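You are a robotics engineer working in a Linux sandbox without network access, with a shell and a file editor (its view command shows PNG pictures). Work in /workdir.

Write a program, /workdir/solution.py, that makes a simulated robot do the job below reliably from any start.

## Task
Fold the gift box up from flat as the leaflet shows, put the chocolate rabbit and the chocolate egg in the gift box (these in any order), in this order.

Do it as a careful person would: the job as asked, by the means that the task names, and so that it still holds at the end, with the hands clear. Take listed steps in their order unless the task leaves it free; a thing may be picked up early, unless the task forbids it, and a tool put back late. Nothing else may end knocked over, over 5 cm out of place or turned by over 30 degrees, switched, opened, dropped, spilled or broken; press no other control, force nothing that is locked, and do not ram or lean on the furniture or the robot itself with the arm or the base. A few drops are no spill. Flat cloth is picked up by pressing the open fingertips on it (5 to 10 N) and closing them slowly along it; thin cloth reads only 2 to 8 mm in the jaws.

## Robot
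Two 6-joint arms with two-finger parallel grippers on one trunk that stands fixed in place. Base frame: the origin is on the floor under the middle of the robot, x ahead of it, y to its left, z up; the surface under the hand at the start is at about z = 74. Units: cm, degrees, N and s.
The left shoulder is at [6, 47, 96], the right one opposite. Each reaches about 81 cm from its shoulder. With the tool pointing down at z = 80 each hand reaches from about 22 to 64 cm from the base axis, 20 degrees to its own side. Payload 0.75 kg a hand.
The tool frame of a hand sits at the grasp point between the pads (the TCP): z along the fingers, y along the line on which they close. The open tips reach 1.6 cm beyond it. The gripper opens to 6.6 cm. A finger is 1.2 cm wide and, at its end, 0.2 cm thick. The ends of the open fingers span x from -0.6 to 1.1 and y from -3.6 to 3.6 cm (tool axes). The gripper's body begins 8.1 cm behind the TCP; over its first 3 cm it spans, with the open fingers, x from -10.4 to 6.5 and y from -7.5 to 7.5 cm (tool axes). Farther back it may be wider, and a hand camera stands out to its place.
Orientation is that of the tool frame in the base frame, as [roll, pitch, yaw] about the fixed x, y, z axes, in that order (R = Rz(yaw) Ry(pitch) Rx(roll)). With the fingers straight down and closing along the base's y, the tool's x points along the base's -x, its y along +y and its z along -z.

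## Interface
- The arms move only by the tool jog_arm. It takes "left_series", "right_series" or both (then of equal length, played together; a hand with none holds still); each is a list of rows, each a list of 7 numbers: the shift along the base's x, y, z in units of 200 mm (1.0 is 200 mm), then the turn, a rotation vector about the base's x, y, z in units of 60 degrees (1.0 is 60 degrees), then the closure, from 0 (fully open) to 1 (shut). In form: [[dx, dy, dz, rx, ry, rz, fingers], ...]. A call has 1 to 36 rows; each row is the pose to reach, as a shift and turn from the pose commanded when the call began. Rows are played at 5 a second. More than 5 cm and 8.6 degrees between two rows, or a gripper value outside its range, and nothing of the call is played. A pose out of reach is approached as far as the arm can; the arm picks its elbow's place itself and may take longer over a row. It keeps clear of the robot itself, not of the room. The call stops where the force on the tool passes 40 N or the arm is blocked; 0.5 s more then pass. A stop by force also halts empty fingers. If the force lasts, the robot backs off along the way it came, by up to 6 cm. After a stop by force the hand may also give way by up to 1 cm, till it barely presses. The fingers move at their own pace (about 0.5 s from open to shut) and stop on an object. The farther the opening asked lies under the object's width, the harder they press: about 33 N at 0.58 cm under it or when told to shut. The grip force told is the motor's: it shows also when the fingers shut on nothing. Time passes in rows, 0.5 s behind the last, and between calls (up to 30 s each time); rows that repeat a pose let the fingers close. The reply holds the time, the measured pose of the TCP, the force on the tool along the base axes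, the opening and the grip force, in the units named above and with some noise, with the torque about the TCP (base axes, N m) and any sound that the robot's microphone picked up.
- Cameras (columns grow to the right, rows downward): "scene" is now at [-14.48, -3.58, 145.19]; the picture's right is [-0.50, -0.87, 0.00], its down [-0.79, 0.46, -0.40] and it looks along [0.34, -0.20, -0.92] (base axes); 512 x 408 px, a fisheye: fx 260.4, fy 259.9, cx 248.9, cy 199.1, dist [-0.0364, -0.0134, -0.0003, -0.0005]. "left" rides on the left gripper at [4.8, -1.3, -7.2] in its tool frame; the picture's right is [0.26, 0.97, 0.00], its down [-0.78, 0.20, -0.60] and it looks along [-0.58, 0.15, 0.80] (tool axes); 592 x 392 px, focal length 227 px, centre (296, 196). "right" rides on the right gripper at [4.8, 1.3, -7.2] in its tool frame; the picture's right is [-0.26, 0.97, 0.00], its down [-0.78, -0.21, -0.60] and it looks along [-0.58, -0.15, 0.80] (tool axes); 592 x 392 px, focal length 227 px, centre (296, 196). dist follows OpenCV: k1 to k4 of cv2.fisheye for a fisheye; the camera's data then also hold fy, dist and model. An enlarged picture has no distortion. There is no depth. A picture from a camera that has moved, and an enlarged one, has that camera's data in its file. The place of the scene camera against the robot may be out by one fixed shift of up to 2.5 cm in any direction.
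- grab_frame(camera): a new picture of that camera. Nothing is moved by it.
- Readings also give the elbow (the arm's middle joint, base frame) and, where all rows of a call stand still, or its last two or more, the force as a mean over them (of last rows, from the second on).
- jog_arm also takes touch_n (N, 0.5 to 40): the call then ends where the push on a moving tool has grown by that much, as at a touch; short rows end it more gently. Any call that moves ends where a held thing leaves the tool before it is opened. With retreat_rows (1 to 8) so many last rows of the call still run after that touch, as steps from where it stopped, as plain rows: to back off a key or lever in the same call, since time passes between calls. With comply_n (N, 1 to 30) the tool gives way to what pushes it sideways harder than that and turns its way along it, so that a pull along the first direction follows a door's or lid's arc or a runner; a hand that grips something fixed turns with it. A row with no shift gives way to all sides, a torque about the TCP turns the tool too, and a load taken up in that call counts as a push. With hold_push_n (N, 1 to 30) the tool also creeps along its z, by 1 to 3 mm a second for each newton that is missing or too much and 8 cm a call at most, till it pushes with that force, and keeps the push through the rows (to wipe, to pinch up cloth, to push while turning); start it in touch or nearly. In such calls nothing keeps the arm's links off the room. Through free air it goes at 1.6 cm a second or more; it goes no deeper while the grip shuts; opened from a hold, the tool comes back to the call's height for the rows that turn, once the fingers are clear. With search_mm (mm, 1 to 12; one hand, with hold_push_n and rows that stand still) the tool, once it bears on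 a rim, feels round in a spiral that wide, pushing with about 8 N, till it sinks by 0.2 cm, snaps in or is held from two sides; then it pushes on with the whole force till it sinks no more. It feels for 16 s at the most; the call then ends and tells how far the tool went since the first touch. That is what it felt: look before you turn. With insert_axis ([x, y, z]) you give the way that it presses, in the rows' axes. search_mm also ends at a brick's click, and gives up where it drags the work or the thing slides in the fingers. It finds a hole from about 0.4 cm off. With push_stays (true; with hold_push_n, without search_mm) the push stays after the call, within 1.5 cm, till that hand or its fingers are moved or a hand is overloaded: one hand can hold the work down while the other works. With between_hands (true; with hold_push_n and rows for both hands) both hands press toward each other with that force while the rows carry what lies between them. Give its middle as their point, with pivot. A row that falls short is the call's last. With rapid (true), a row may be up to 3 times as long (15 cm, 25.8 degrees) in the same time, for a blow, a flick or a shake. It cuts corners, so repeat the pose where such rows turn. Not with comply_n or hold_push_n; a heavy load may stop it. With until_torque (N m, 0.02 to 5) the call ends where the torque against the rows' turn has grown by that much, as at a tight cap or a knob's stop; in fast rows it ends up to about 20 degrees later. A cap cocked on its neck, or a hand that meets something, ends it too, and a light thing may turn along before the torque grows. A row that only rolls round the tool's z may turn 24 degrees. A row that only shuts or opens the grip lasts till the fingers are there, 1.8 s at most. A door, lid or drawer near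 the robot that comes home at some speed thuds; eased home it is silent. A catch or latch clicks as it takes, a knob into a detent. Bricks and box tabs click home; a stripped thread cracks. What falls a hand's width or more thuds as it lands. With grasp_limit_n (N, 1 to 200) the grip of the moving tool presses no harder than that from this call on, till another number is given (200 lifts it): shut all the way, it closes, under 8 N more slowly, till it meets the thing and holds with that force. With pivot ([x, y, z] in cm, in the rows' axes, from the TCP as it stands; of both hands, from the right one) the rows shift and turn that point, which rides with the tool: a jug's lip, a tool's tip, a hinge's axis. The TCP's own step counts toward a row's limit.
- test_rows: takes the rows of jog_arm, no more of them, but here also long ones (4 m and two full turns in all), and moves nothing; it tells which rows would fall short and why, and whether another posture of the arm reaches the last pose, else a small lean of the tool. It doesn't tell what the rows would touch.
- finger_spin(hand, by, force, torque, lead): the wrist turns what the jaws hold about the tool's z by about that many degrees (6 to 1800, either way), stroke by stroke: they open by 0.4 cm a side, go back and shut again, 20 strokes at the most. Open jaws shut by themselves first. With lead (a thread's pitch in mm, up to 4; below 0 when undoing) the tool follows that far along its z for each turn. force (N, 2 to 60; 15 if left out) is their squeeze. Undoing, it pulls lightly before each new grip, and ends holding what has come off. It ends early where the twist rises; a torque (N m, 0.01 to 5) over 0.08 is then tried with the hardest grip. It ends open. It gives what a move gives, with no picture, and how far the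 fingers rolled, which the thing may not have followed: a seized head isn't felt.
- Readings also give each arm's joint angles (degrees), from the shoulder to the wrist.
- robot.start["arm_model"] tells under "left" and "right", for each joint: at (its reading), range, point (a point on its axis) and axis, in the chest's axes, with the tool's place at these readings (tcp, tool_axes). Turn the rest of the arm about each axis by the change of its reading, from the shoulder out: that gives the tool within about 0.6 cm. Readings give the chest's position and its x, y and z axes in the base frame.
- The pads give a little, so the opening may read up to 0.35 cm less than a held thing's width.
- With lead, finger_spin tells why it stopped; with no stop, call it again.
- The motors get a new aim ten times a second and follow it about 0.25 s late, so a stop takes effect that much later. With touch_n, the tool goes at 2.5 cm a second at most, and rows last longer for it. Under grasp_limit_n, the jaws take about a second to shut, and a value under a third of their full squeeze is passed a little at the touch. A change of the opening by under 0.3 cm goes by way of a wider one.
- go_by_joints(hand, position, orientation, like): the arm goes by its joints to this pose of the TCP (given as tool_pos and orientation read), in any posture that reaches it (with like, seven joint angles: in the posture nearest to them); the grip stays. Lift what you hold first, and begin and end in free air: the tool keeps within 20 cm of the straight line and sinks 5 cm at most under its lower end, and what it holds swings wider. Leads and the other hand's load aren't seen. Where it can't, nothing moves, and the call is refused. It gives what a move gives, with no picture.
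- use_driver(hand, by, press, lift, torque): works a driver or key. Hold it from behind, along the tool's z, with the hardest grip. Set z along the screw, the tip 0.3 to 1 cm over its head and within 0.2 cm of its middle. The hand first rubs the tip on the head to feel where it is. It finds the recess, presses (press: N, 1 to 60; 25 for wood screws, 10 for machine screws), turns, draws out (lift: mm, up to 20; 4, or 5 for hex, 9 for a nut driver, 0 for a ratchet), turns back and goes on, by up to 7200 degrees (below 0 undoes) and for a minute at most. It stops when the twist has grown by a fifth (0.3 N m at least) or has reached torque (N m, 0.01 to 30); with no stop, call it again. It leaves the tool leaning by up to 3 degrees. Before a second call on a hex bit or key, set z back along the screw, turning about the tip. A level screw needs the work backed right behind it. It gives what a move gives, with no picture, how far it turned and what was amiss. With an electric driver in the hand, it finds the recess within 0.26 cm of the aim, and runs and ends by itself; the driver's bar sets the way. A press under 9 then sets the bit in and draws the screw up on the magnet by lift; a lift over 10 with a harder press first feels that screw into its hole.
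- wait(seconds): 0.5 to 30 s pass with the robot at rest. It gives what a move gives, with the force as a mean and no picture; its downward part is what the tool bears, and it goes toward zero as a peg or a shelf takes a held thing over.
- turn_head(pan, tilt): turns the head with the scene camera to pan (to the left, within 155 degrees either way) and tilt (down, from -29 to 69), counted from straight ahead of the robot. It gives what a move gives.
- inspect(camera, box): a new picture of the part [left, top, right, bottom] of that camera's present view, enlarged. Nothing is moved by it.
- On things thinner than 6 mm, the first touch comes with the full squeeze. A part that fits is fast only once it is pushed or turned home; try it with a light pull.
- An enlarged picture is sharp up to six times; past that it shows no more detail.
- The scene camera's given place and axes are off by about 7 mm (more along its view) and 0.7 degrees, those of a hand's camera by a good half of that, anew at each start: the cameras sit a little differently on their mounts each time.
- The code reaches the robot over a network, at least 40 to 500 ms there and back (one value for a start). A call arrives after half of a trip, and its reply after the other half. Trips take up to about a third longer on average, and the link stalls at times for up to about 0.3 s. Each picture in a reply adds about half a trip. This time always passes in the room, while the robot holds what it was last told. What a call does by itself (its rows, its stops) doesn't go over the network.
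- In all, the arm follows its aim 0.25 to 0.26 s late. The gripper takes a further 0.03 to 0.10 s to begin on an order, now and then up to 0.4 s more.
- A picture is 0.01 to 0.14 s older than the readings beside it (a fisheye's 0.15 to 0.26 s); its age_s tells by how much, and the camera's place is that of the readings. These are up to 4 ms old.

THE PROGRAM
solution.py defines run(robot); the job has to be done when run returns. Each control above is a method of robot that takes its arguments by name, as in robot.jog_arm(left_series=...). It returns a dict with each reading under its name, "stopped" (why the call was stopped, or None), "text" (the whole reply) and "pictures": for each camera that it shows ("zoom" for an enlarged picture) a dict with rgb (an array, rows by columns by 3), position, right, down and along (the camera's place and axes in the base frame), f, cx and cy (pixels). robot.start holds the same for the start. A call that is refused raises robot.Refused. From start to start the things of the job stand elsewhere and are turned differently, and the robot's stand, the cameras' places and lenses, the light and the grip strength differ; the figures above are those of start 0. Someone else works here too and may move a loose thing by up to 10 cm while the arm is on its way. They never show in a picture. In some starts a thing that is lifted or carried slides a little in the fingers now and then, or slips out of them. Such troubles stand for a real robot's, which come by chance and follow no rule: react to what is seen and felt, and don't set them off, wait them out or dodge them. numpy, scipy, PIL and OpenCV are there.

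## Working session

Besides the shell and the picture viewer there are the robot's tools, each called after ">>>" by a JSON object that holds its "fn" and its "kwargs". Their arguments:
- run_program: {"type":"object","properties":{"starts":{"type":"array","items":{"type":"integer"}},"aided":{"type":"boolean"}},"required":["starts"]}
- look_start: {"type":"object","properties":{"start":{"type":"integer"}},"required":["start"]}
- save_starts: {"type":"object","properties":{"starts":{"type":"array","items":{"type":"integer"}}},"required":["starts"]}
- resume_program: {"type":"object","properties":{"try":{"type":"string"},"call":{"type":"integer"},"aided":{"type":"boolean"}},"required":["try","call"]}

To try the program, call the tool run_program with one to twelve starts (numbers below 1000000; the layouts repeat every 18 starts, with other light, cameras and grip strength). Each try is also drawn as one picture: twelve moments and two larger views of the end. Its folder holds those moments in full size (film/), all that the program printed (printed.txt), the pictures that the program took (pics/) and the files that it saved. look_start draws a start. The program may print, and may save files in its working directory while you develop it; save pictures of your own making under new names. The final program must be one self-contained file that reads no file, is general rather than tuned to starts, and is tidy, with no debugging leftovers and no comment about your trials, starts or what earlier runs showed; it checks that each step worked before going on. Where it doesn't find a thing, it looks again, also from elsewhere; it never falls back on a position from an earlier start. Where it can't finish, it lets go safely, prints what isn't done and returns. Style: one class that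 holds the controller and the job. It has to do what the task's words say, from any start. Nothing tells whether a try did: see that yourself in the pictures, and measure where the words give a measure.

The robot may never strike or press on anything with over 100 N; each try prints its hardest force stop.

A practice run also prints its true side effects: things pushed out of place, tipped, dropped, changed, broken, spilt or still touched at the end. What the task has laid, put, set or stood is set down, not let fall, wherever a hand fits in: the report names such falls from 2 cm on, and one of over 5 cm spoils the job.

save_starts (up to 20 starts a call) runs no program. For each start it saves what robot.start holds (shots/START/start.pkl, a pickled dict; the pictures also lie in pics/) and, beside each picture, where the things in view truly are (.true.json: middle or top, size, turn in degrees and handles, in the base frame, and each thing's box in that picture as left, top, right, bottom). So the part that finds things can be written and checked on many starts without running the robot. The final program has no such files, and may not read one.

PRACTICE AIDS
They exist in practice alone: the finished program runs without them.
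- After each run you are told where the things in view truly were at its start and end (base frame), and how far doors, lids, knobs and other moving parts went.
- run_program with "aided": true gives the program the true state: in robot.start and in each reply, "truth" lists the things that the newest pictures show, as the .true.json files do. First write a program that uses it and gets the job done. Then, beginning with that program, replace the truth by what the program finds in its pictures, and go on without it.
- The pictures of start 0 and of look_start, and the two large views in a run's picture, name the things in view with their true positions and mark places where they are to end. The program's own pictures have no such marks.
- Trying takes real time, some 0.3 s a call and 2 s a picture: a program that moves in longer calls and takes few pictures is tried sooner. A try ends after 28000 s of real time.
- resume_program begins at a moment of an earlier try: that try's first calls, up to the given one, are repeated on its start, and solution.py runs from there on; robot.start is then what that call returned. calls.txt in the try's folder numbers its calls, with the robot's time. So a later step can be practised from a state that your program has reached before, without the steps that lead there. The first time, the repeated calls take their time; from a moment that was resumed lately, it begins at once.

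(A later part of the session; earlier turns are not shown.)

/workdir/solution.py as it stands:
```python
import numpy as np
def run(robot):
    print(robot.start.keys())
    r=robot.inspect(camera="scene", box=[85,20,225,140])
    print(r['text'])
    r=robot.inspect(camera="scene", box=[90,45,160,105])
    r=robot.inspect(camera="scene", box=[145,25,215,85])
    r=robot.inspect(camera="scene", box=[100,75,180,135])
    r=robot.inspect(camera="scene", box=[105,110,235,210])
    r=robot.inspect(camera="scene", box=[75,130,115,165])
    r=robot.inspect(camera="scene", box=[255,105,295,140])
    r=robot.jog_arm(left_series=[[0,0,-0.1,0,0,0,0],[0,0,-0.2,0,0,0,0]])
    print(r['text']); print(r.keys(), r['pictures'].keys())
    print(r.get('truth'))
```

```bash
cd /workdir; ls -R runs/002_start0; cat runs/002_start0/calls.txt; head -c 3500 runs/002_start0/printed.txt
```

```text
runs/002_start0:
calls.txt
film
film.png
pics
printed.txt
solution.py

runs/002_start0/film:
00_0s.png
01_0s.png
02_0s.png
03_5s.png
04_5s.png
05_5s.png
06_5s.png
07_5s.png
08_5s.png
09_5s.png
10_5s.png
11_5s.png

runs/002_start0/pics:
000_left.json
000_left.png
000_right.json
000_right.png
000_scene.json
000_scene.png
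001_zoom.json
001_zoom.png
002_zoom.json
002_zoom.png
003_zoom.json
003_zoom.png
004_zoom.json
004_zoom.png
005_zoom.json
005_zoom.png
006_zoom.json
006_zoom.png
007_zoom.json
007_zoom.png
1 0.3 s inspect
2 0.9 s inspect
3 1.4 s inspect
4 1.9 s inspect
5 2.5 s inspect
6 3.1 s inspect
7 3.6 s inspect
8 5.2 s jog_arm
dict_keys(['stopped', 'text', 'clock', 'left_tool_pos', 'left_orientation', 'left_wrist_force', 'left_moment', 'left_grip_width', 'left_finger_force', 'left_joint angles', 'left_elbow', 'right_tool_pos', 'right_orientation', 'right_wrist_force', 'right_moment', 'right_grip_width', 'right_finger_force', 'right_joint angles', 'right_elbow', 'chest position', 'chest axes', 'head pan, tilt', 'truth', 'pictures', 'arm_model'])
2.15 times; it has an f, cx and cy of its own
clock: 5.2
left_tool_pos: [33.78, 10.54, 98.25]
left_orientation: [179.6, -0.2, 179.9]
left_wrist_force: [4.7, -5.5, 6.5]
left_moment: [0.37, 0.21, 0.03]
left_grip_width: 6.63
left_finger_force: 0.1
left_joint angles: [52.7, 20.9, 0.0, 76.1, 0.0, 83.5, 52.6]
left_elbow: [15.82, 34.23, 121.81]
right_tool_pos: [42.77, -30.36, 102.19]
right_orientation: [-179.7, -0.7, -180.0]
right_wrist_force: [2.2, 1.2, 0.0]
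right_moment: [-0.05, -0.13, -0.01]
right_grip_width: 6.61
right_finger_force: 0.0
right_joint angles: [24.3, 9.3, 0.0, 85.4, 0.0, 86.1, 24.3]
right_elbow: [15.85, -42.48, 124.5]
left joints allow a turn about the tool's z of: [220.0, -120.0]
chest position: [0.0, 0.02, 96.0]
chest axes: [[1.0, 0.0, 0.0], [0.0, 1.0, 0.0], [0.0, 0.0, 1.0]]
head pan, tilt: [-30.0, 66.6]
dict_keys(['stopped', 'text', 'clock', 'left_tool_pos', 'left_orientation', 'left_wrist_force', 'left_moment', 'left_grip_width', 'left_finger_force', 'left_joint angles', 'left_elbow', 'right_tool_pos', 'right_orientation', 'right_wrist_force', 'right_moment', 'right_grip_width', 'right_finger_force', 'right_joint angles', 'right_elbow', "left joints allow a turn about the tool's z of", 'chest position', 'chest axes', 'head pan, tilt', 'truth', 'pictures']) dict_keys([])
[{'name': 'gift box', 'centre': [39.7, -4.1, 74.1], 'size': [18.6, 12.3, 0.3], 'yaw': -96.0, 'tilt': 0, 'foot_top_z': [74.0, 74.3]}, {'name': 'chocolate rabbit', 'centre': [58.6, 19.6, 77.9], 'size': [5.0, 6.3, 7.8], 'yaw': 77.0, 'tilt': 0, 'foot_top_z': [74.0, 81.8]}, {'name': 'gift box inside', 'top': [40.1, -4.1, 74.3], 'size': [14.2, 9.6], 'yaw': -96.0}, {'name': 'chocolate egg', 'centre': [34.7, -43.0, 75.5], 'size': [6.8, 4.8, 3.0], 'yaw': 110.0, 'tilt': 0, 'foot_top_z': [74.0, 77.0]}, {'name': 'gift box left front ear', 'centre': [32.5, 8.4, 74.1], 'handles': [[33.1, 10.7, 74.1]], 'moves': 'turns', 'axis': [0.99, -0.11, 0.0], 'pivot': [32.0, 5.8, 74.1], 'now': 0.0, 'shut_open': [90.0, 0.0]}, {'name': 'gift box left wall top', 'centre': [41.2, 10.3, 74.1], 'moves': 'turns', 'axis': [0.99, -0.11, 0.0], 'pivot': [41.1, 10.0, 74.1], 'now': 0.0, 'shut_open': [90.0, 0.0]}, {'name': 'gift box left outer wall', 'centre': [40.9, 7.6, 74.1],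 'moves': 'turns', 'axis': [0.99, -0.11, 0.0], 'pivot': [40.6, 5.2, 74.1], 'now': 0.0, 'shut_open': [90.0, 0.0]}, {'name': 'gift box left inner wall', 'centre': [41.5, 13.0, 74.1], 'handles': [[41.6, 14.6, 74.1]], 'moves': 'turns', 'axis': [0.99, -0.11, 0.0], 'pivot': [41.2, 10.7, 74.1], 'now': 0.0, 'shut_open': [90.0, 0.0]}, {'name': 'gift box front wall', 'centre': [31.1, -3.2, 74.1], 'moves': 'turns', 'axis': [0.11, 0.99, 0.0], 'pivot': [33.5, -3.4, 74.1], 'now': 0.0, 'shut_open': [90.0, 0.0]}, {'name': 'gift box left back ear', 'centre': [49.3, 6.7, 74.1], 'handles': [[49.1, 9.0, 74.1]], 'moves': 'turns', 'axis': [0.99, -0.11, 0.0], 'pivot': [49.2, 4.0, 74.1], 'now': 0.0, 'shut_open': [90.0, 0.0]}, {'name': 'gift box right inner wall', 'centre': [37.8, -21.1, 74.1], 'handles': [[37.7, -22.7, 74.1]], 'm
```

View /workdir/runs/002_start0/pics/001_zoom.png

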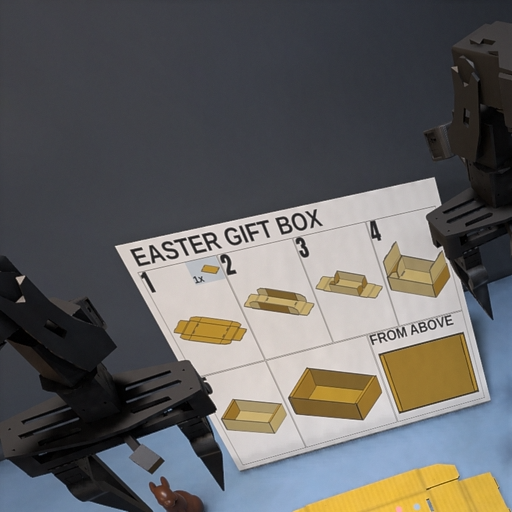

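View /workdir/runs/002_start0/pics/002_zoom.png

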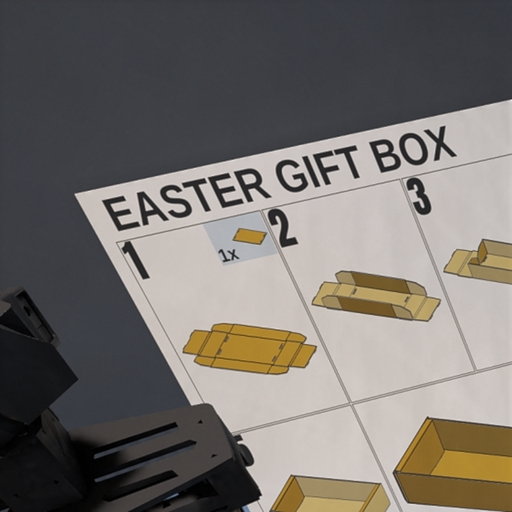

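View /workdir/runs/002_start0/pics/003_zoom.png

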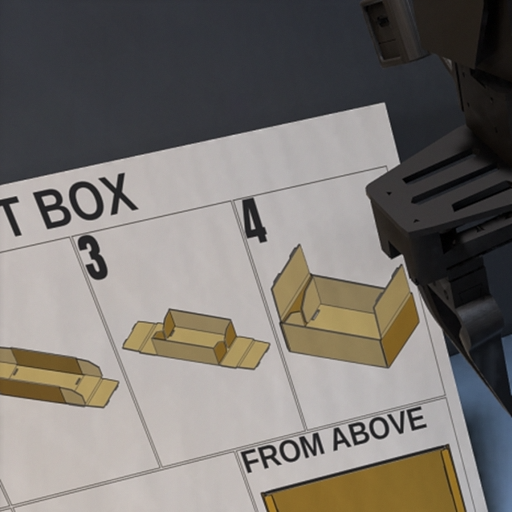

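View /workdir/runs/002_start0/pics/004_zoom.png

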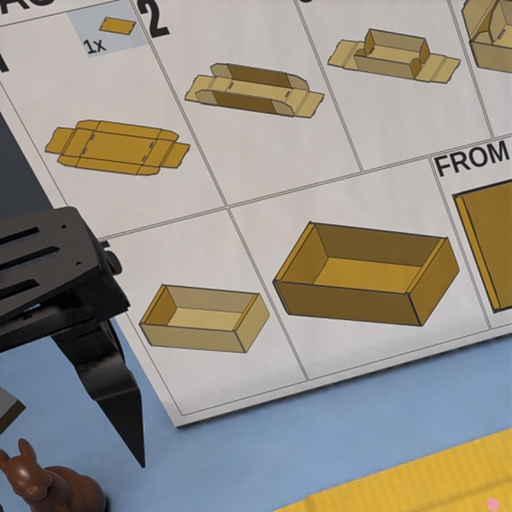

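View /workdir/runs/002_start0/pics/005_zoom.png

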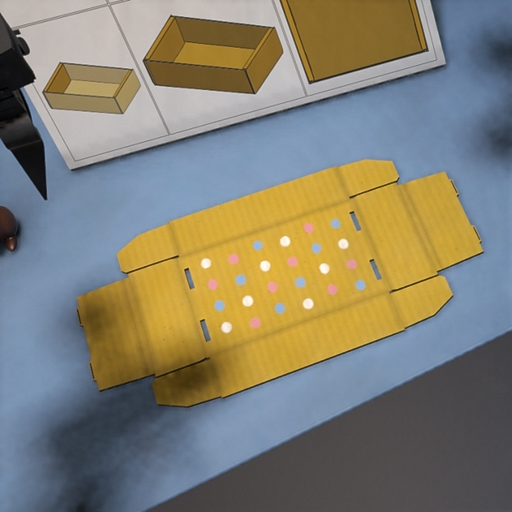

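View /workdir/runs/002_start0/film.png

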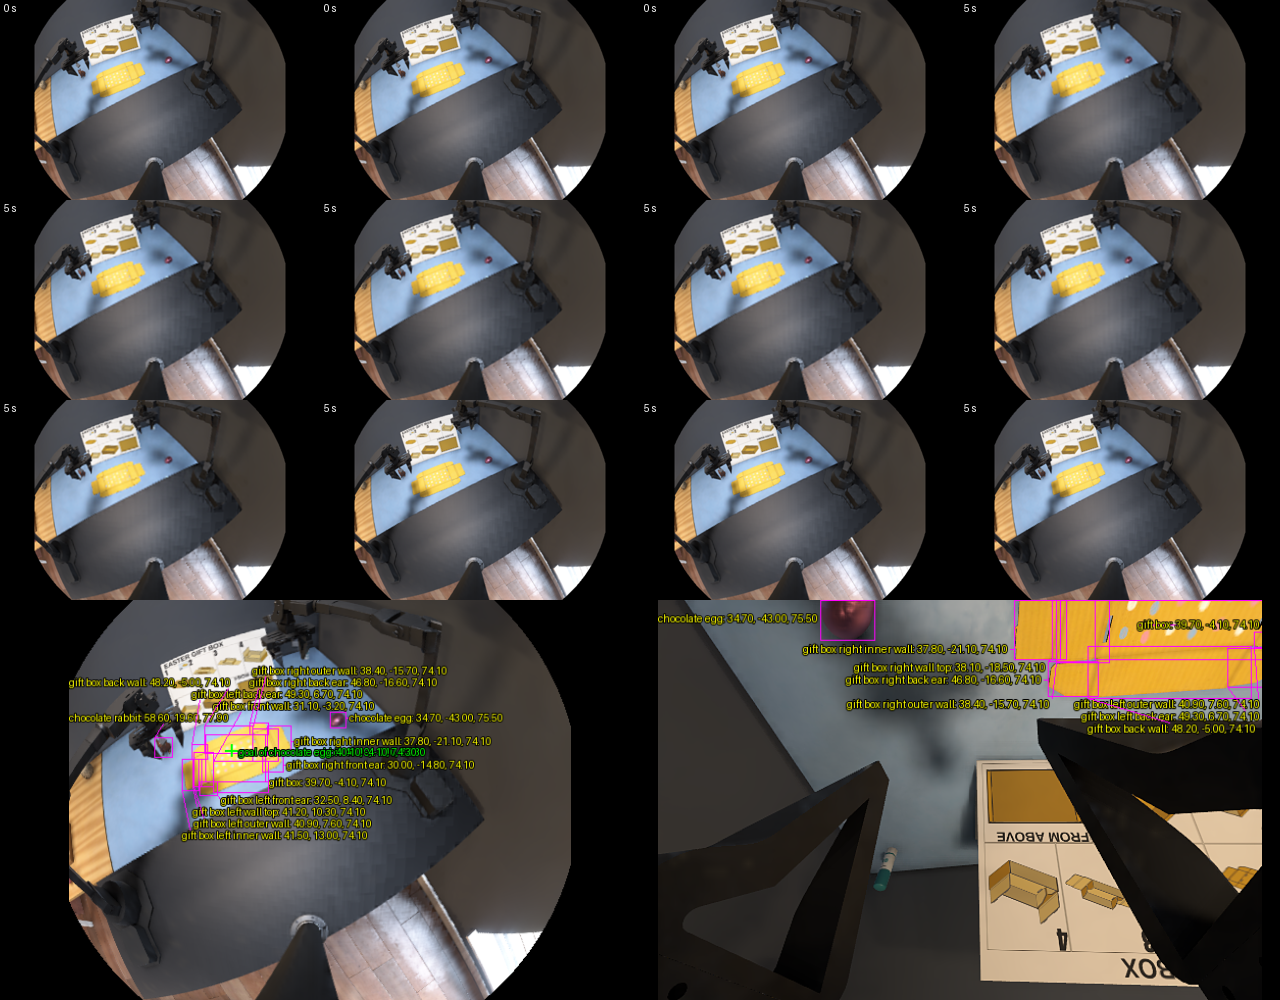

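```bash
cd /workdir; mkdir -p dev
cat > dev/lib.py <<'EOF'
import numpy as np, cv2, pickle
from scipy.spatial.transform import Rotation as Rot
np.set_printoptions(precision=2, suppress=True, linewidth=160)
A=lambda *a: np.array(a,float)
def unit(v): v=np.asarray(v,float); return v/np.linalg.norm(v)
def rot(axis,deg): return Rot.from_rotvec(unit(axis)*np.radians(deg)).as_matrix()
def rv(R): return np.degrees(Rot.from_matrix(R).as_rotvec())
def frame(z,y):
    z=unit(z); y=np.asarray(y,float); y=unit(y-z*(y@z)); return np.column_stack([np.cross(y,z),y,z])
DOWN=np.diag([-1.,1,-1])
class Base:
    def __init__(s,robot):
        s.robot=robot; s.r=robot.start; s.log=open('log.txt','w')
        s.cmd={h:s.pose(h) for h in('left','right')}
        s.g={h:float(np.clip(1-s.r[h+'_grip_width']/6.6,0,1)) for h in s.cmd}
        s.n=0; s.states={}
    def say(s,*a): print(*a,file=s.log); s.log.flush()
    def pose(s,h):
        return np.array(s.r[h+'_tool_pos']),Rot.from_euler('xyz',s.r[h+'_orientation'],degrees=True).as_matrix()
    def tip(s,h):
        p,R=s.pose(h); return p+1.6*R[:,2]
    def call(s,name,**k):
        s.r=getattr(s.robot,name)(**k); s.n+=1
        return s.r
    def snap(s):
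        s.states[s.n]=pickle.dumps((s.cmd,s.g)); pickle.dump(s.states,open('states.pkl','wb'))
    def restore(s,run,n):
        s.cmd,s.g=pickle.loads(pickle.load(open(f'/workdir/runs/{run}/states.pkl','rb'))[n]); s.n=n
    def rows(s,h,poses):
        p0,R0=s.cmd[h]
        return [[*map(float,(p-p0)/20),*map(float,rv(R@R0.T)/60),float(g)] for p,R,g in poses]
    def play(s,paths,**opt):
        n=max(map(len,paths.values()))
        paths={h:list(P)+[P[-1]]*(n-len(P)) for h,P in paths.items()}
        for i in range(0,n,36):
            part={h:P[i:i+36] for h,P in paths.items()}
            s.call('jog_arm',**{h+'_series':s.rows(h,P) for h,P in part.items()},**opt)
            for h,P in part.items():
                s.cmd[h]=P[-1][:2]; s.g[h]=P[-1][2]
            if s.r['stopped']:
                s.say('STOP',s.r['stopped'])
                for h in part: s.cmd[h]=s.pose(h)
                s.snap(); return False
            s.snap()
        return True
    def path(s,h,way,step=3.0,turn=7.5):
        """way: list of (tip, R or None, g or None) -> rows of TCP poses"""
        p,R=s.cmd[h]; t=p+1.6*R[:,2]; g=s.g[h]; out=[]
        for w in way:
            t1=t if w[0] is None else np.asarray(w[0],float); R1=R if len(w)<2 or w[1] is None else w[1]; g=g if len(w)<3 or w[2] is None else w[2]
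            d=rv(R1@R.T); n=max(1,int(np.ceil(max(np.linalg.norm(t1-t)/step,np.linalg.norm(d)/turn))))
            for k in range(1,n+1):
                Rk=Rot.from_rotvec(np.radians(d)*k/n).as_matrix()@R
                out.append((t+(t1-t)*k/n-1.6*Rk[:,2],Rk,g))
            t,R=t1,R1
        return out
    def go(s,step=3.0,turn=7.5,opt={},**ways):
        ok=s.play({h:s.path(h,w,step,turn) for h,w in ways.items()},**opt)
        s.report(*ways); return ok
    def ctip(s,h): p,R=s.cmd[h]; return p+1.6*R[:,2]
    def report(s,*hands):
        t=f"#{s.n} t{s.r['clock']}"
        for h in hands:
            t+=f" {h[0]} tip{s.tip(h)} err{s.tip(h)-s.ctip(h)} rot{np.round(rv(s.pose(h)[1]@s.cmd[h][1].T),1)} F{np.array(s.r[h+'_wrist_force'])} w{s.r[h+'_grip_width']}"
        s.say(t,s.angles(),*[l for l in s.r['text'].split('\n') if 'sound' in l.lower() or 'heard' in l.lower() or 'short' in l.lower()])
    def truth(s,name):
        for t in s.r.get('truth',[]):
            if t['name']==name: return t
    def angles(s):
        o=''
        for t in sorted(s.r.get('truth',[]),key=lambda t:t['name']):
            if 'now' in t and abs(t['now'])>0.4: o+=' '+''.join(w[0] for w in t['name'].split()[2:]).upper()+f"={t['now']:.0f}"
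            if t['name']=='gift box': o+=f" box{t['centre']}{t['yaw']},{t['tilt']}"
        return o
    def boxframe(s):
        c=np.array(s.truth('gift box')['centre']); 
        a,b=s.truth('gift box left inner wall'),s.truth('gift box right inner wall')
        yaw=np.radians(s.truth('gift box')['yaw']); U=A(np.cos(yaw),np.sin(yaw),0)
        if U[1]<0: U=-U
        c[2]=74.0
        return c,U,A(U[1],-U[0],0)
    def project(s,cam,P):
        d=np.asarray(P)-cam['position']; x,y,z=d@cam['right'],d@cam['down'],d@cam['along']
        if cam.get('model')=='fisheye':
            r=np.hypot(x,y); th=np.arctan2(r,z); k=cam['dist']; td=th*(1+k[0]*th**2+k[1]*th**4+k[2]*th**6+k[3]*th**8)
            return A(cam['cx']+cam['f']*td*x/r,cam['cy']+cam['fy']*td*y/r)
        return A(cam['cx']+cam['f']*x/z,cam['cy']+cam['f']*y/z)
    def grab(s,c):
        pic=s.call('grab_frame',camera=c)['pictures'][c]; s.snap()
        if c=='scene': s.scene=pic
        return pic
    def zoom(s,P,half=42):
        cam=getattr(s,'scene',None) or s.robot.start['pictures'].get('scene') or s.grab('scene')
        u,v=s.project(cam,P)
        pic=s.call('inspect',camera='scene',box=[int(u-half),int(v-half),int(u+half),int(v+half)])['pictures']['zoom']; s.snap()
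        return pic
EOF
cat > dev/mont.py <<'EOF'
import sys,glob,cv2,numpy as np,os
# usage: mont.py run cols scale [first last]
run=sorted(glob.glob('/workdir/runs/*'))[-1] if sys.argv[1]=='-' else glob.glob('/workdir/runs/'+sys.argv[1]+'*')[0]
cols=int(sys.argv[2]); sc=float(sys.argv[3])
fs=[f for f in sorted(glob.glob(run+'/pics/*.png')) if not os.path.basename(f).startswith('000')]
if len(sys.argv)>4:
    sel=sys.argv[4]
    fs=[fs[int(i)] for i in sel.split(',')] if ',' in sel else eval('fs['+sel+']')
ims=[cv2.imread(f) for f in fs]
H=max(i.shape[0] for i in ims);W=max(i.shape[1] for i in ims)
rows=(len(ims)+cols-1)//cols
M=np.zeros((rows*H,cols*W,3),np.uint8)
for k,(f,i) in enumerate(zip(fs,ims)):
    i=i.copy(); cv2.putText(i,os.path.basename(f)[:-4],(4,22),0,0.8,(0,255,0),2)
    M[k//cols*H:k//cols*H+i.shape[0],k%cols*W:k%cols*W+i.shape[1]]=i
cv2.imwrite('/workdir/m.png',cv2.resize(M,None,fx=sc,fy=sc,interpolation=cv2.INTER_AREA)); print(run,len(fs))
EOF
cat > dev/e1.py <<'EOF'
def run(robot):
    s=Base(robot)
    s.call('turn_head',pan=0,tilt=55); s.say(s.r['text']); s.grab('scene')
    c,U,V=s.boxframe()
    RL=frame([0,-1,-0.3],[1,0,0]); 
    s.go(left=[(A(36,14,95),rot([1,0,0],-20)@DOWN,0)],right=[(A(36,-14,95),rot([1,0,0],20)@DOWN,0)])
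    s.grab('scene'); s.grab('left'); s.grab('right')
    s.go(left=[(A(36,10,88),rot([1,0,0],-30)@rot([0,0,1],-90)@DOWN,0)],right=[(A(36,-10,88),rot([1,0,0],30)@rot([0,0,1],90)@DOWN,0)])
    s.say(s.r['text'])
    s.grab('scene'); s.zoom(A(36,14,92),45); s.grab('left'); s.grab('right')
    s.go(left=[(A(36,5,88),rot([1,0,0],-30)@DOWN,1)])
    s.say(s.r['text'])
    s.zoom(A(36,8,92),45); s.grab('left'); s.grab('right')
    r=robot.test_rows(left_series=[[0,-0.2*k,0,0,0,0,1] for k in range(1,6)]); s.say(r['text'])
EOF
cat dev/lib.py dev/e1.py > solution.py
```

```text
(no output)
```

>>> {"fn": "run_program", "kwargs": {"starts": [0], "aided": true}}

```text
start 0: the program ran to its end; ended at 18 s after 16 calls; force stops 0; side effects: none; picture: runs/003_start0/film.png
truly, at the start (base frame, cm): gift box middle [39.7, -4.1, 74.1], turned -96.0 degrees; chocolate rabbit middle [58.6, 19.6, 77.9], turned 77.0 degrees; gift box inside top [40.1, -4.1, 74.3], turned -96.0 degrees; chocolate egg middle [34.7, -43.0, 75.5], turned 110.0 degrees; gift box left front ear middle [32.5, 8.4, 74.1], turned to 0.0 degrees (shut 90.0, open 0.0); gift box left wall top middle [41.2, 10.3, 74.1], turned to 0.0 degrees (shut 90.0, open 0.0); gift box left outer wall middle [40.9, 7.6, 74.1], turned to 0.0 degrees (shut 90.0, open 0.0); gift box left inner wall middle [41.5, 13.0, 74.1], turned to 0.0 degrees (shut 90.0, open 0.0); gift box right inner wall middle [37.8, -21.1, 74.1], turned to 0.0 degrees (shut 90.0, open 0.0); gift box right wall top middle [38.1, -18.5, 74.1], turned to 0.0 degrees (shut 90.0, open 0.0); gift box front wall middle [31.1, -3.2, 74.1], turned to 0.0 degrees (shut 90.0, open 0.0); gift box right back ear middle [46.8,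 -16.6, 74.1], turned to 0.0 degrees (shut 90.0, open 0.0); gift box left back ear middle [49.3, 6.7, 74.1], turned to 0.0 degrees (shut 90.0, open 0.0); gift box right outer wall middle [38.4, -15.7, 74.1], turned to 0.0 degrees (shut 90.0, open 0.0); gift box right front ear middle [30.0, -14.8, 74.1], turned to 0.0 degrees (shut 90.0, open 0.0); gift box back wall middle [48.2, -5.0, 74.1], turned to -0.0 degrees (shut 90.0, open 0.0)
truly, at the end (base frame, cm): gift box middle [39.7, -4.1, 74.1], turned -96.0 degrees; chocolate rabbit middle [58.6, 19.6, 77.9], turned 77.0 degrees; gift box inside top [40.1, -4.1, 74.3], turned -96.0 degrees; chocolate egg middle [34.7, -43.0, 75.5], turned 110.0 degrees; gift box left front ear middle [32.5, 8.4, 74.1], turned to 0.0 degrees (shut 90.0, open 0.0); gift box right outer wall middle [38.4, -15.7, 74.1], turned to 0.0 degrees (shut 90.0, open 0.0); gift box left outer wall middle [40.9, 7.6, 74.1], turned to 0.0 degrees (shut 90.0, open 0.0); gift box right front ear middle [30.0, -14.8, 74.1], turned to 0.0 degrees (shut 90.0, open 0.0); gift box left wall top middle [41.2, 10.3, 74.1], turned to 0.0 degrees (shut 90.0, open 0.0); gift box right wall top middle [38.1, -18.5, 74.1], turned to 0.0 degrees (shut 90.0, open 0.0); gift box front wall middle [31.1, -3.2, 74.1], turned to 0.0 degrees (shut 90.0, open 0.0); gift box left inner wall middle [41.5, 13.0, 74.1], turned to 0.0 degrees (shut 90.0, open 0.0); gift box right inner wall middle [37.8, -21.1, 74.1], turned to 0.0 degrees (shut 90.0, open 0.0); gift box right back ear middle [46.8, -16.6, 74.1], turned to 0.0 degrees (shut 90.0, open 0.0); gift box left back ear middle [49.3, 6.7, 74.1], turned to 0.0 degrees (shut 90.0, open 0.0); gift box back wall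 middle [48.2, -5.0, 74.1], turned to -0.0 degrees (shut 90.0, open 0.0)
truly, parts that move: gift box left front ear turns from 90 (shut) to 0 (open) degrees: 0 at the start, 0 to 0 on the way, 0 at the end; gift box left wall top turns from 90 (shut) to 0 (open) degrees: 0 at the start, 0 to 0 on the way, 0 at the end; gift box left outer wall turns from 90 (shut) to 0 (open) degrees: 0 at the start, 0 to 0 on the way, 0 at the end; gift box left inner wall turns from 90 (shut) to 0 (open) degrees: 0 at the start, 0 to 0 on the way, 0 at the end; gift box right inner wall turns from 90 (shut) to 0 (open) degrees: 0 at the start, 0 to 0 on the way, 0 at the end; gift box right wall top turns from 90 (shut) to 0 (open) degrees: 0 at the start, 0 to 0 on the way, 0 at the end; gift box front wall turns from 90 (shut) to 0 (open) degrees: 0 at the start, 0 to 0 on the way, 0 at the end; gift box right back ear turns from 90 (shut) to 0 (open) degrees: 0 at the start, 0 to 0 on the way, 0 at the end
```

```bash
cd /workdir; R=$(ls -d runs/* | tail -1); ls $R; grep -v -e elbow -e chest -e moment -e finger_force $R/log.txt | cut -c1-330; python3 dev/mont.py - 3 0.9
```

```text
calls.txt
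film
film.png
log.txt
pics
printed.txt
solution.py
states.pkl
clock: 1.7
left_tool_pos: [33.81, 10.46, 101.86]
left_orientation: [179.3, -0.4, 179.9]
left_wrist_force: [-2.2, 2.0, -2.0]
left_grip_width: 6.63
left_joint angles: [52.7, 20.8, 0.0, 69.4, -0.1, 90.7, 52.6]
right_tool_pos: [42.77, -30.35, 102.2]
right_orientation: [-179.7, -0.7, -180.0]
right_wrist_force: [-4.1, -1.1, -3.0]
right_grip_width: 6.61
right_joint angles: [24.3, 9.3, 0.0, 85.4, 0.0, 86.1, 24.3]
head pan, tilt: [0.0, 55.1]
#3 t4.5 l tip[35.9  14.07 94.17] err[-0.1   0.07 -0.83] rot[ 1.  1. -0.] F[ 14.1 -13.6   0.1] w6.63 r tip[ 36.33 -14.02  95.56] err[ 0.33 -0.02  0.56] rot[-0.  -1.1 -0.2] F[3.4 1.5 7.3] w6.61  box[39.7, -4.1, 74.1]-96.0,0
#7 t10.0 l tip[35.76 10.07 88.78] err[-0.24  0.07  0.78] rot[-0.2  1.1 -0.6] F[-0.7  0.5  5.6] w6.63 r tip[ 35.91 -10.02  88.53] err[-0.09 -0.02  0.53] rot[0.6 0.6 0.6] F[1.1 0.6 5.2] w6.61  box[39.7, -4.1, 74.1]-96.0,0
clock: 10.0
left_tool_pos: [35.79, 10.87, 90.16]
left_orientation: [-178.7, 30.2, 90.1]
left_wrist_force: [-0.7, 0.5, 5.6]
left_grip_width: 6.63
left_joint angles: [40.8, 16.7, 0.0, 104.7, 34.4, 44.3, -71.5]
right_tool_pos: [35.93, -10.83, 89.91]
right_orientation: [179.3, 30.6, -89.8]
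right_wrist_force: [1.1, 0.6, 5.2]
right_grip_width: 6.61
right_joint angles: [40.7, 16.9, 0.0, 105.0, 35.1, 43.3, -72.5]
left joints allow a turn about the tool's z of: [100.0, -240.0]
right joints allow a turn about the tool's z of: [240.0, -100.0]
head pan, tilt: [0.0, 55.1]
#12 t15.5 l tip[35.86  5.43 88.4 ] err[-0.14  0.43  0.4 ] rot[-0.1 -0.3  0.2] F[-10.7  12.5   0.9] w0.01  box[39.7, -4.1, 74.1]-96.0,0
clock: 15.5
left_tool_pos: [35.85, 6.23, 89.78]
left_orientation: [-149.9, 0.3, -179.8]
left_wrist_force: [-10.7, 12.5, 0.9]
left_grip_width: 0.01
left_joint angles: [46.0, 21.6, 0.0, 97.6, 30.9, 42.2, 26.3]
right_tool_pos: [35.92, -10.86, 89.83]
right_orientation: [179.1, 30.6, -89.9]
right_wrist_force: [-0.9, -0.4, 3.4]
right_grip_width: 6.61
right_joint angles: [40.7, 17.0, 0.0, 105.2, 35.3, 43.2, -72.8]
left joints allow a turn about the tool's z of: [200.0, -150.0]
head pan, tilt: [0.0, 55.1]
left hand would fall short: row 5 (row 5: the arm would meet the other arm; short by 4.0 cm and 0.0 degrees; no clear posture reaches the last pose from here; it does with the tool turned by [-15.0, 0.0, 0.0] degrees about the base axes)
/workdir/runs/003_start0 11
```

View /workdir/m.png

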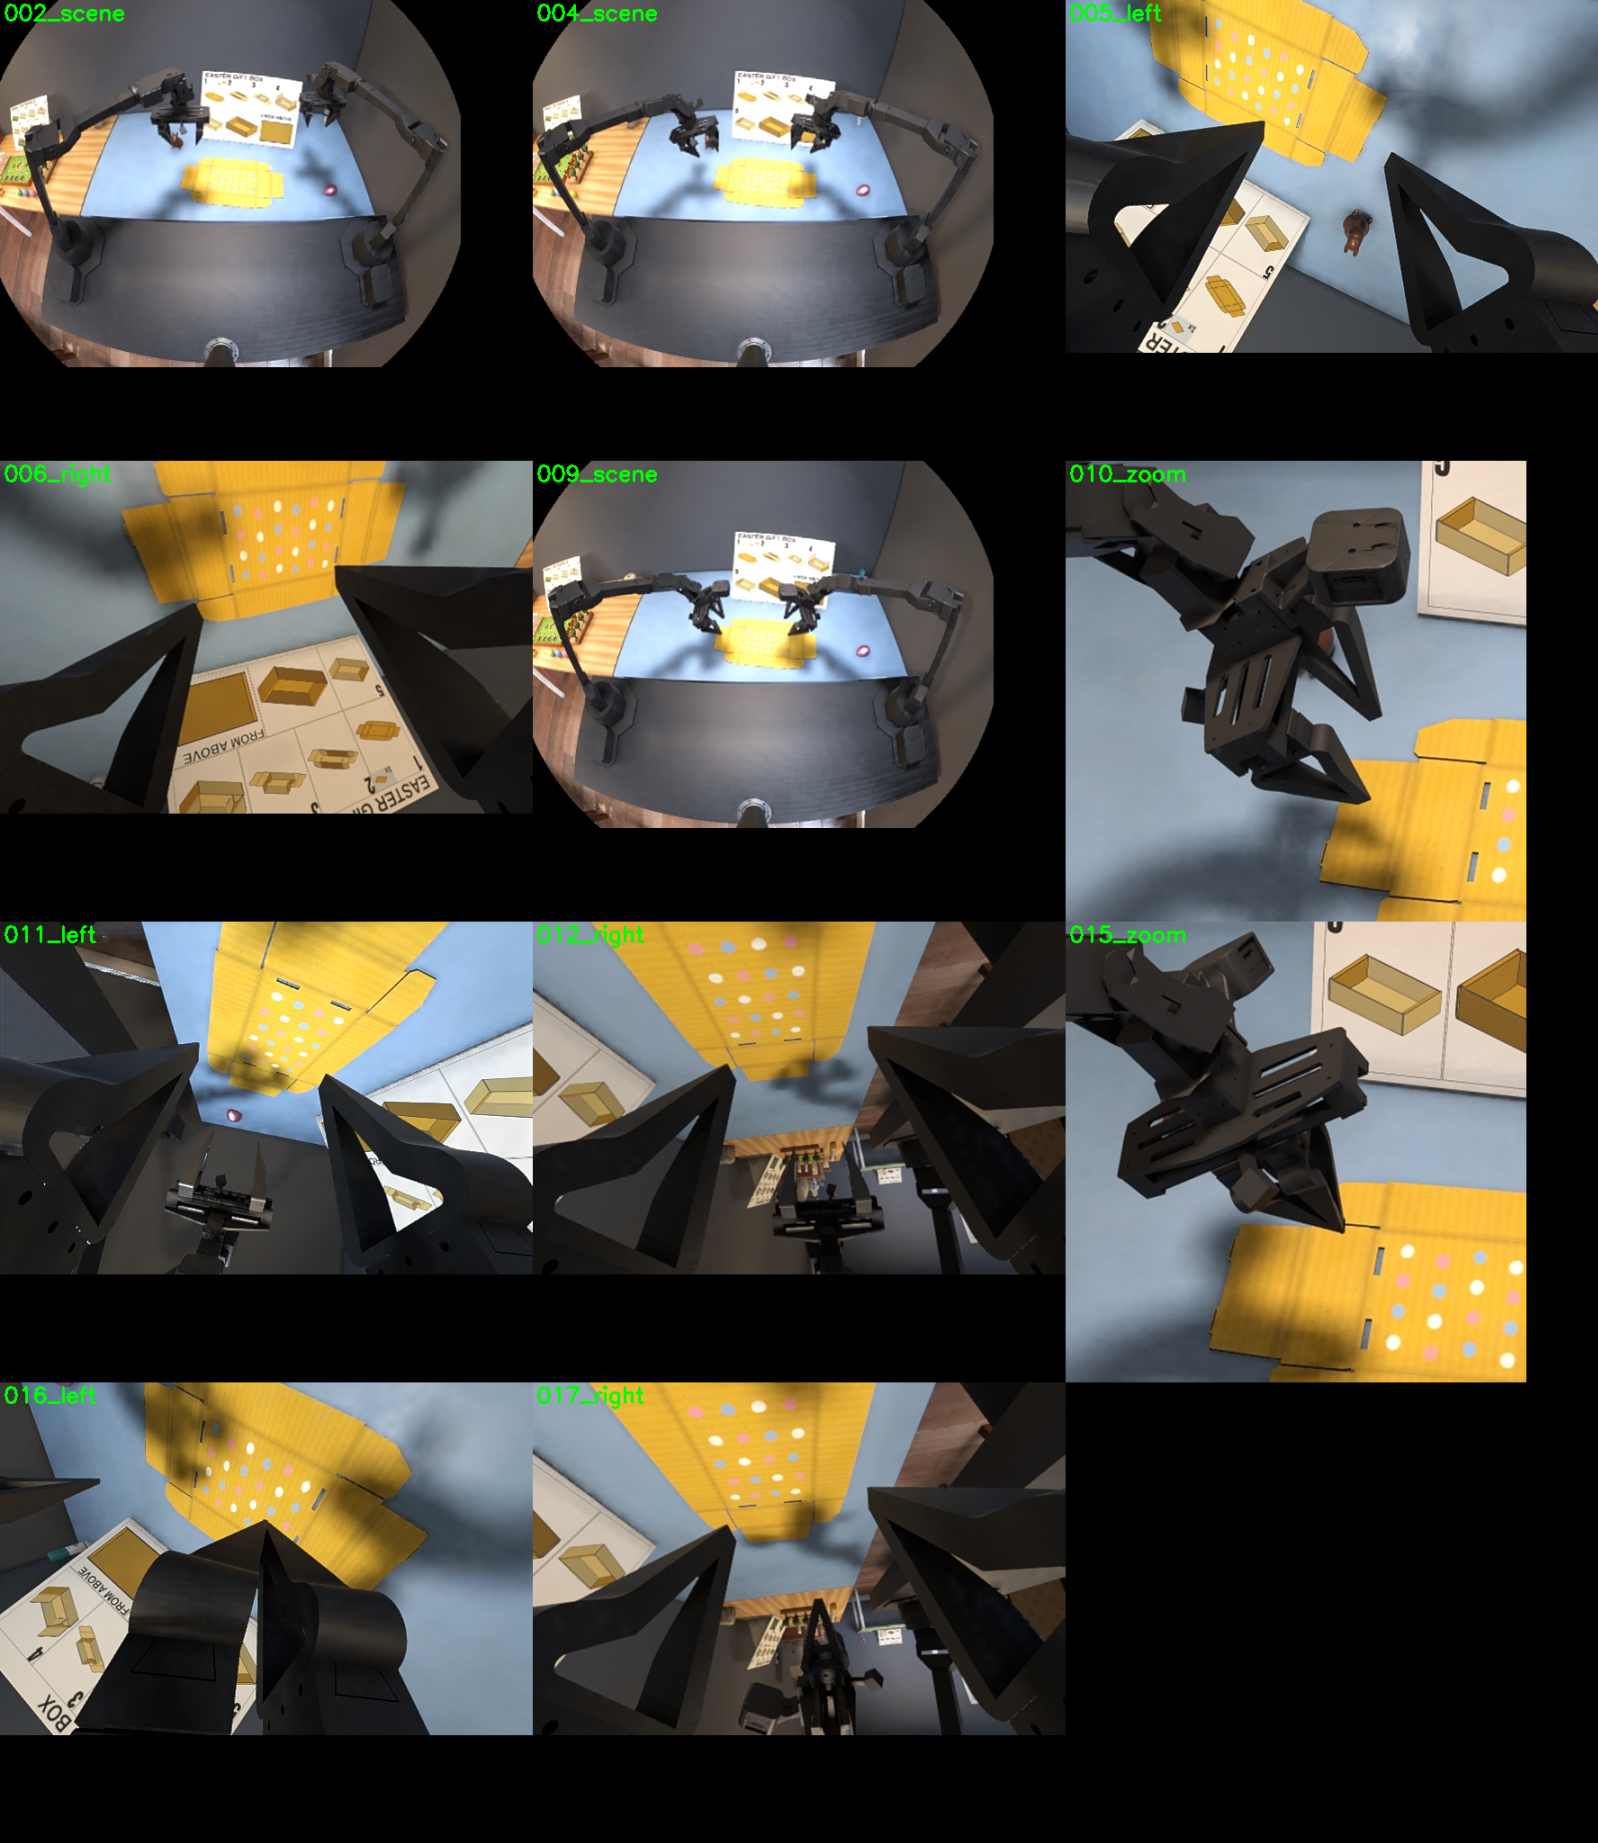

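```bash
cd /workdir; python3 - <<'EOF'
s=open('dev/lib.py').read()
s=s.replace("s.n=0; s.states={}","s.n=0; s.states={}; s.off={h:A(0,0,1.6) for h in s.cmd}")
s=s.replace("p,R=s.pose(h); return p+1.6*R[:,2]","p,R=s.pose(h); return p+R@s.off[h]")
s=s.replace("t=p+1.6*R[:,2]; g","t=p+R@s.off[h]; g").replace("-1.6*Rk[:,2]","-Rk@s.off[h]").replace("p,R=s.cmd[h]; return p+1.6*R[:,2]","p,R=s.cmd[h]; return p+R@s.off[h]")
s=s.replace("pickle.dumps((s.cmd,s.g))","pickle.dumps((s.cmd,s.g,s.off,s.B))").replace("s.cmd,s.g=pickle.loads","s.cmd,s.g,s.off,s.B=pickle.loads")
s=s.replace("s.n=0; s.states={};","s.B=(A(0,0,0),np.eye(3)); s.n=0; s.states={};")
s=s.replace("""tip{s.tip(h)} err{s.tip(h)-s.ctip(h)} rot{np.round(rv(s.pose(h)[1]@s.cmd[h][1].T),1)} F{np.array(s.r[h+'_wrist_force'])} w{s.r[h+'_grip_width']}""","""{s.loc(s.tip(h))} e{(s.tip(h)-s.ctip(h))@s.B[1]} F{np.round(np.array(s.r[h+'_wrist_force'])@s.B[1])} w{s.r[h+'_grip_width']}""")
s=s.replace("        return c,U,A(U[1],-U[0],0)\n","""        V=A(U[1],-U[0],0); s.B=(c,np.column_stack([V,U,A(0,0,1)]))
    # box frame: x = toward back wall, y = toward left end, z = height over table
    def P(s,x,y,z): return s.B[0]+s.B[1]@A(x,y,z)
    def loc(s,p): return (p-s.B[0])@s.B[1]
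    def O(s,lean_x=0,lean_y=0,spin=0):
        '''hand body leans toward +x by lean_x, toward +y by lean_y; spin 0: jaws close along y'''
        return s.B[1]@rot([0,1,0],lean_x)@rot([1,0,0],-lean_y)@rot([0,0,1],spin)@DOWN
""")
open('dev/lib.py','w').write(s)
EOF
cat > dev/e2.py <<'EOF'
def run(robot):
    s=Base(robot); P=s.P; O=s.O
    s.call('turn_head',pan=0,tilt=55); s.grab('scene'); s.boxframe()
    # left: spin -90 -> tool y = +x ; camera on the shoulder side
    s.off['left']=A(0,-3.3,1.6)
    s.go(left=[(P(-12.5,5,12),O(-20,25,-90),0),(P(-12.5,5,2),)],right=[(P(0,-5,12),O(0,-35,90),1),(P(0,-5,2),)])
    for z in (1,0.5,0,-0.5,-1.0):
        s.go(left=[(P(-12.5,5,z),)],right=[(P(0,-5,z),)])
    s.zoom(P(-8,3,2),42); s.grab('left')
    for x in np.arange(-12,-8.9,0.5):
        s.go(left=[(P(x,5,-0.6),)])
    s.zoom(P(-8,3,2),42); s.grab('left')
    for z in np.arange(-0.2,2.6,0.4):
        s.go(left=[(P(-9,5,z),)])
    s.zoom(P(-8,3,2),42); s.grab('left')
EOF
cat dev/lib.py dev/e2.py > solution.py
cat > dev/show.sh <<'EOF'
#!/bin/bash
cd /workdir; R=$(ls -d runs/* | tail -1); echo $R; cut -c1-${W:-260} $R/log.txt | sed -e 's/\[ */[/g' -e 's/  */ /g' -e 's/ \]/]/g' | tail -${N:-200}; tail -5 $R/printed.txt | cut -c1-300
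[ $# -gt 0 ] && python3 dev/mont.py - "$@"
EOF
chmod +x dev/show.sh
```

```text
(no output)
```

>>> {"fn": "run_program", "kwargs": {"starts": [0], "aided": true}}

```text
start 0: the program ran to its end; ended at 31 s after 28 calls; force stops 0; side effects: favour is still touched; picture: runs/004_start0/film.png
truly, at the start (base frame, cm): gift box middle [39.7, -4.1, 74.1], turned -96.0 degrees; chocolate rabbit middle [58.6, 19.6, 77.9], turned 77.0 degrees; gift box inside top [40.1, -4.1, 74.3], turned -96.0 degrees; chocolate egg middle [34.7, -43.0, 75.5], turned 110.0 degrees; gift box left front ear middle [32.5, 8.4, 74.1], turned to 0.0 degrees (shut 90.0, open 0.0); gift box left wall top middle [41.2, 10.3, 74.1], turned to 0.0 degrees (shut 90.0, open 0.0); gift box left outer wall middle [40.9, 7.6, 74.1], turned to 0.0 degrees (shut 90.0, open 0.0); gift box left inner wall middle [41.5, 13.0, 74.1], turned to 0.0 degrees (shut 90.0, open 0.0); gift box right inner wall middle [37.8, -21.1, 74.1], turned to 0.0 degrees (shut 90.0, open 0.0); gift box right wall top middle [38.1, -18.5, 74.1], turned to 0.0 degrees (shut 90.0, open 0.0); gift box front wall middle [31.1, -3.2, 74.1], turned to 0.0 degrees (shut 90.0, open 0.0); gift box right back ear middle [46.8, -16.6, 74.1], turned to 0.0 degrees (shut 90.0, open 0.0); gift box left back ear middle [49.3, 6.7, 74.1], turned to 0.0 degrees (shut 90.0, open 0.0); gift box right outer wall middle [38.4, -15.7, 74.1], turned to 0.0 degrees (shut 90.0, open 0.0); gift box right front ear middle [30.0, -14.8, 74.1], turned to 0.0 degrees (shut 90.0, open 0.0); gift box back wall middle [48.2, -5.0, 74.1], turned to -0.0 degrees (shut 90.0, open 0.0)
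truly, at the end (base frame, cm): gift box middle [40.4, -3.6, 74.1], turned -99.0 degrees; chocolate rabbit middle [58.6, 19.6, 77.9], turned 77.0 degrees; gift box inside top [40.8, -3.7, 74.3], turned -99.0 degrees; chocolate egg middle [34.7, -43.0, 75.5], turned 110.0 degrees; gift box right outer wall middle [38.7, -15.3, 74.2], turned to 0.1 degrees (shut 90.0, open 0.0); gift box front wall middle [32.0, -2.4, 74.2], turned to 0.0 degrees (shut 90.0, open 0.0); gift box left front ear middle [33.9, 9.2, 74.2], turned to 0.3 degrees (shut 90.0, open 0.0); gift box right wall top middle [38.3, -18.0, 74.2], turned to -0.0 degrees (shut 90.0, open 0.0); gift box right front ear middle [30.4, -13.9, 74.2], turned to 0.0 degrees (shut 90.0, open 0.0); gift box left outer wall middle [42.2, 8.0, 74.2], turned to 0.2 degrees (shut 90.0, open 0.0); gift box right back ear middle [47.0, -16.5, 74.2], turned to 0.0 degrees (shut 90.0, open 0.0); gift box back wall middle [48.9, -4.9, 74.2], turned to 0.1 degrees (shut 90.0, open 0.0); gift box right inner wall middle [37.9, -20.6, 74.2], turned to -0.0 degrees (shut 90.0, open 0.0); gift box left wall top middle [42.6, 10.7, 74.2], turned to -0.0 degrees (shut 90.0, open 0.0); gift box left inner wall middle [43.0, 13.3, 74.2], turned to -0.0 degrees (shut 90.0, open 0.0); gift box left back ear middle [50.5, 6.6, 74.2], turned to 0.2 degrees (shut 90.0, open 0.0)
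truly, parts that move: gift box left front ear turns from 90 (shut) to 0 (open) degrees: 0 at the start, 0 to 0.3 on the way, 0.3 at the end; gift box left wall top turns from 90 (shut) to 0 (open) degrees: 0 at the start, 0 to 0 on the way, -0 at the end; gift box left outer wall turns from 90 (shut) to 0 (open) degrees: 0 at the start, 0 to 0.3 on the way, 0.2 at the end; gift box left inner wall turns from 90 (shut) to 0 (open) degrees: 0 at the start, 0 to 0 on the way, -0 at the end; gift box right inner wall turns from 90 (shut) to 0 (open) degrees: 0 at the start, 0 to 0 on the way, -0 at the end; gift box right wall top turns from 90 (shut) to 0 (open) degrees: 0 at the start, 0 to 0 on the way, -0 at the end; gift box front wall turns from 90 (shut) to 0 (open) degrees: 0 at the start, 0 to 0.1 on the way, 0 at the end; gift box right back ear turns from 90 (shut) to 0 (open) degrees: 0 at the start, 0 to 0 on the way, 0 at the end
```

```bash
cd /workdir; dev/show.sh 3 0.75 1:
```

```text
runs/004_start0
#3 t6.7 l [-12.55 5.12 3.07] e[-0.05 0.12 1.07] F[2. -4. 5.] w6.63 r [-0.01 -4.9 2.56] e[-0.01 0.1 0.56] F[3. 3. 6.] w0.0 box[39.7, -4.1, 74.1]-96.0,0
#4 t7.8 l [-12.54 5.14 2.01] e[-0.04 0.14 1.01] F[3. -3. 5.] w6.63 r [-0.07 -4.97 1.61] e[-0.07 0.03 0.61] F[2. 2. 4.] w0.0 box[39.7, -4.1, 74.1]-96.0,0
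#5 t9.0 l [-12.62 5.21 1.35] e[-0.12 0.21 0.85] F[-1. 1. 7.] w6.63 r [-0.07 -4.99 1.07] e[-0.07 0.01 0.57] F[3. 2. 5.] w0.0 box[39.7, -4.1, 74.1]-96.0,0
#6 t10.2 l [-12.67 5.3 0.73] e[-0.17 0.3 0.73] F[-2. 2. 8.] w6.63 r [-0.06 -4.93 1.01] e[-0.06 0.07 1.01] F[-3. -5. 11.] w0.0 box[39.7, -4.0, 74.1]-96.0,0
#7 t11.3 l [-12.67 5.28 0.34] e[-0.17 0.28 0.84] F[-2. 2. 9.] w6.63 r [0.01 -4.84 0.99] e[0.01 0.16 1.49] F[-7. -11. 19.] w0.0 box[39.8, -3.9, 74.1]-96.0,0
#8 t12.4 l [-12.61 5.19 0.35] e[-0.11 0.19 1.35] F[-6. 10. 18.] w6.63 r [0.14 -4.71 0.98] e[0.14 0.29 1.98] F[-11. -14. 24.] w0.0 box[39.8, -3.7, 74.1]-96.0,0
#11 t14.6 l [-12.62 5.19 0.35] e[-0.62 0.19 0.95] F[-13. 14. 12.] w6.63 box[39.9, -3.7, 74.1]-96.0,0
#12 t15.7 l [-12.45 5.11 0.35] e[-0.95 0.11 0.95] F[-16. 14. 12.] w6.63 box[39.9, -3.7, 74.1]-96.0,0
#13 t16.8 l [-12.09 4.98 0.33] e[-1.09 -0.02 0.93] F[-16. 13. 14.] w6.63 box[39.9, -3.7, 74.1]-96.0,0
#14 t17.9 l [-11.7 4.91 0.35] e[-1.2 -0.09 0.95] F[-17. 14. 15.] w6.63 box[39.9, -3.7, 74.1]-96.0,0
#15 t19.0 l [-11.22 4.83 0.35] e[-1.22 -0.17 0.95] F[-17. 13. 16.] w6.63 box[39.9, -3.7, 74.1]-96.0,0
#16 t20.1 l [-10.75 4.78 0.35] e[-1.25 -0.22 0.95] F[-17. 11. 13.] w6.63 box[40.0, -3.7, 74.1]-97.0,0
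#17 t21.3 l [-10.39 4.75 0.37] e[-1.39 -0.25 0.97] F[-18. 13. 15.] w6.63 box[40.3, -3.7, 74.1]-98.0,0
#20 t23.5 l [-10.32 4.73 0.35] e[-1.32 -0.27 0.55] F[-13. 9. 6.] w6.63 box[40.3, -3.7, 74.1]-98.0,0
#21 t24.7 l [-10.27 4.77 0.35] e[-1.27 -0.23 0.15] F[-8. 3. 1.] w6.63 box[40.3, -3.7, 74.1]-98.0,0
#22 t25.8 l [-10.18 4.95 0.36] e[-1.18 -0.05 -0.24] F[-6. 1. -1.] w6.63 box[40.4, -3.7, 74.1]-98.0,0
#23 t26.9 l [-10.14 5.15 0.35] e[-1.14 0.15 -0.65] F[-4. -1. -4.] w6.63 box[40.4, -3.7, 74.1]-98.0,0
#24 t27.9 l [-10.12 5.34 0.35] e[-1.12 0.34 -1.05] F[0. -4. -8.] w6.63 box[40.4, -3.7, 74.1]-99.0,0
#25 t29.0 l [-10.1 5.63 0.33] e[-1.1 0.63 -1.47] F[1. -6. -11.] w6.63 box[40.4, -3.7, 74.1]-99.0,0
#26 t30.1 l [-9.9 5.74 0.72] e[-0.9 0.74 -1.48] F[5. -7. -10.] w6.63 box[40.4, -3.6, 74.1]-99.0,0
/workdir/runs/004_start0 6
```

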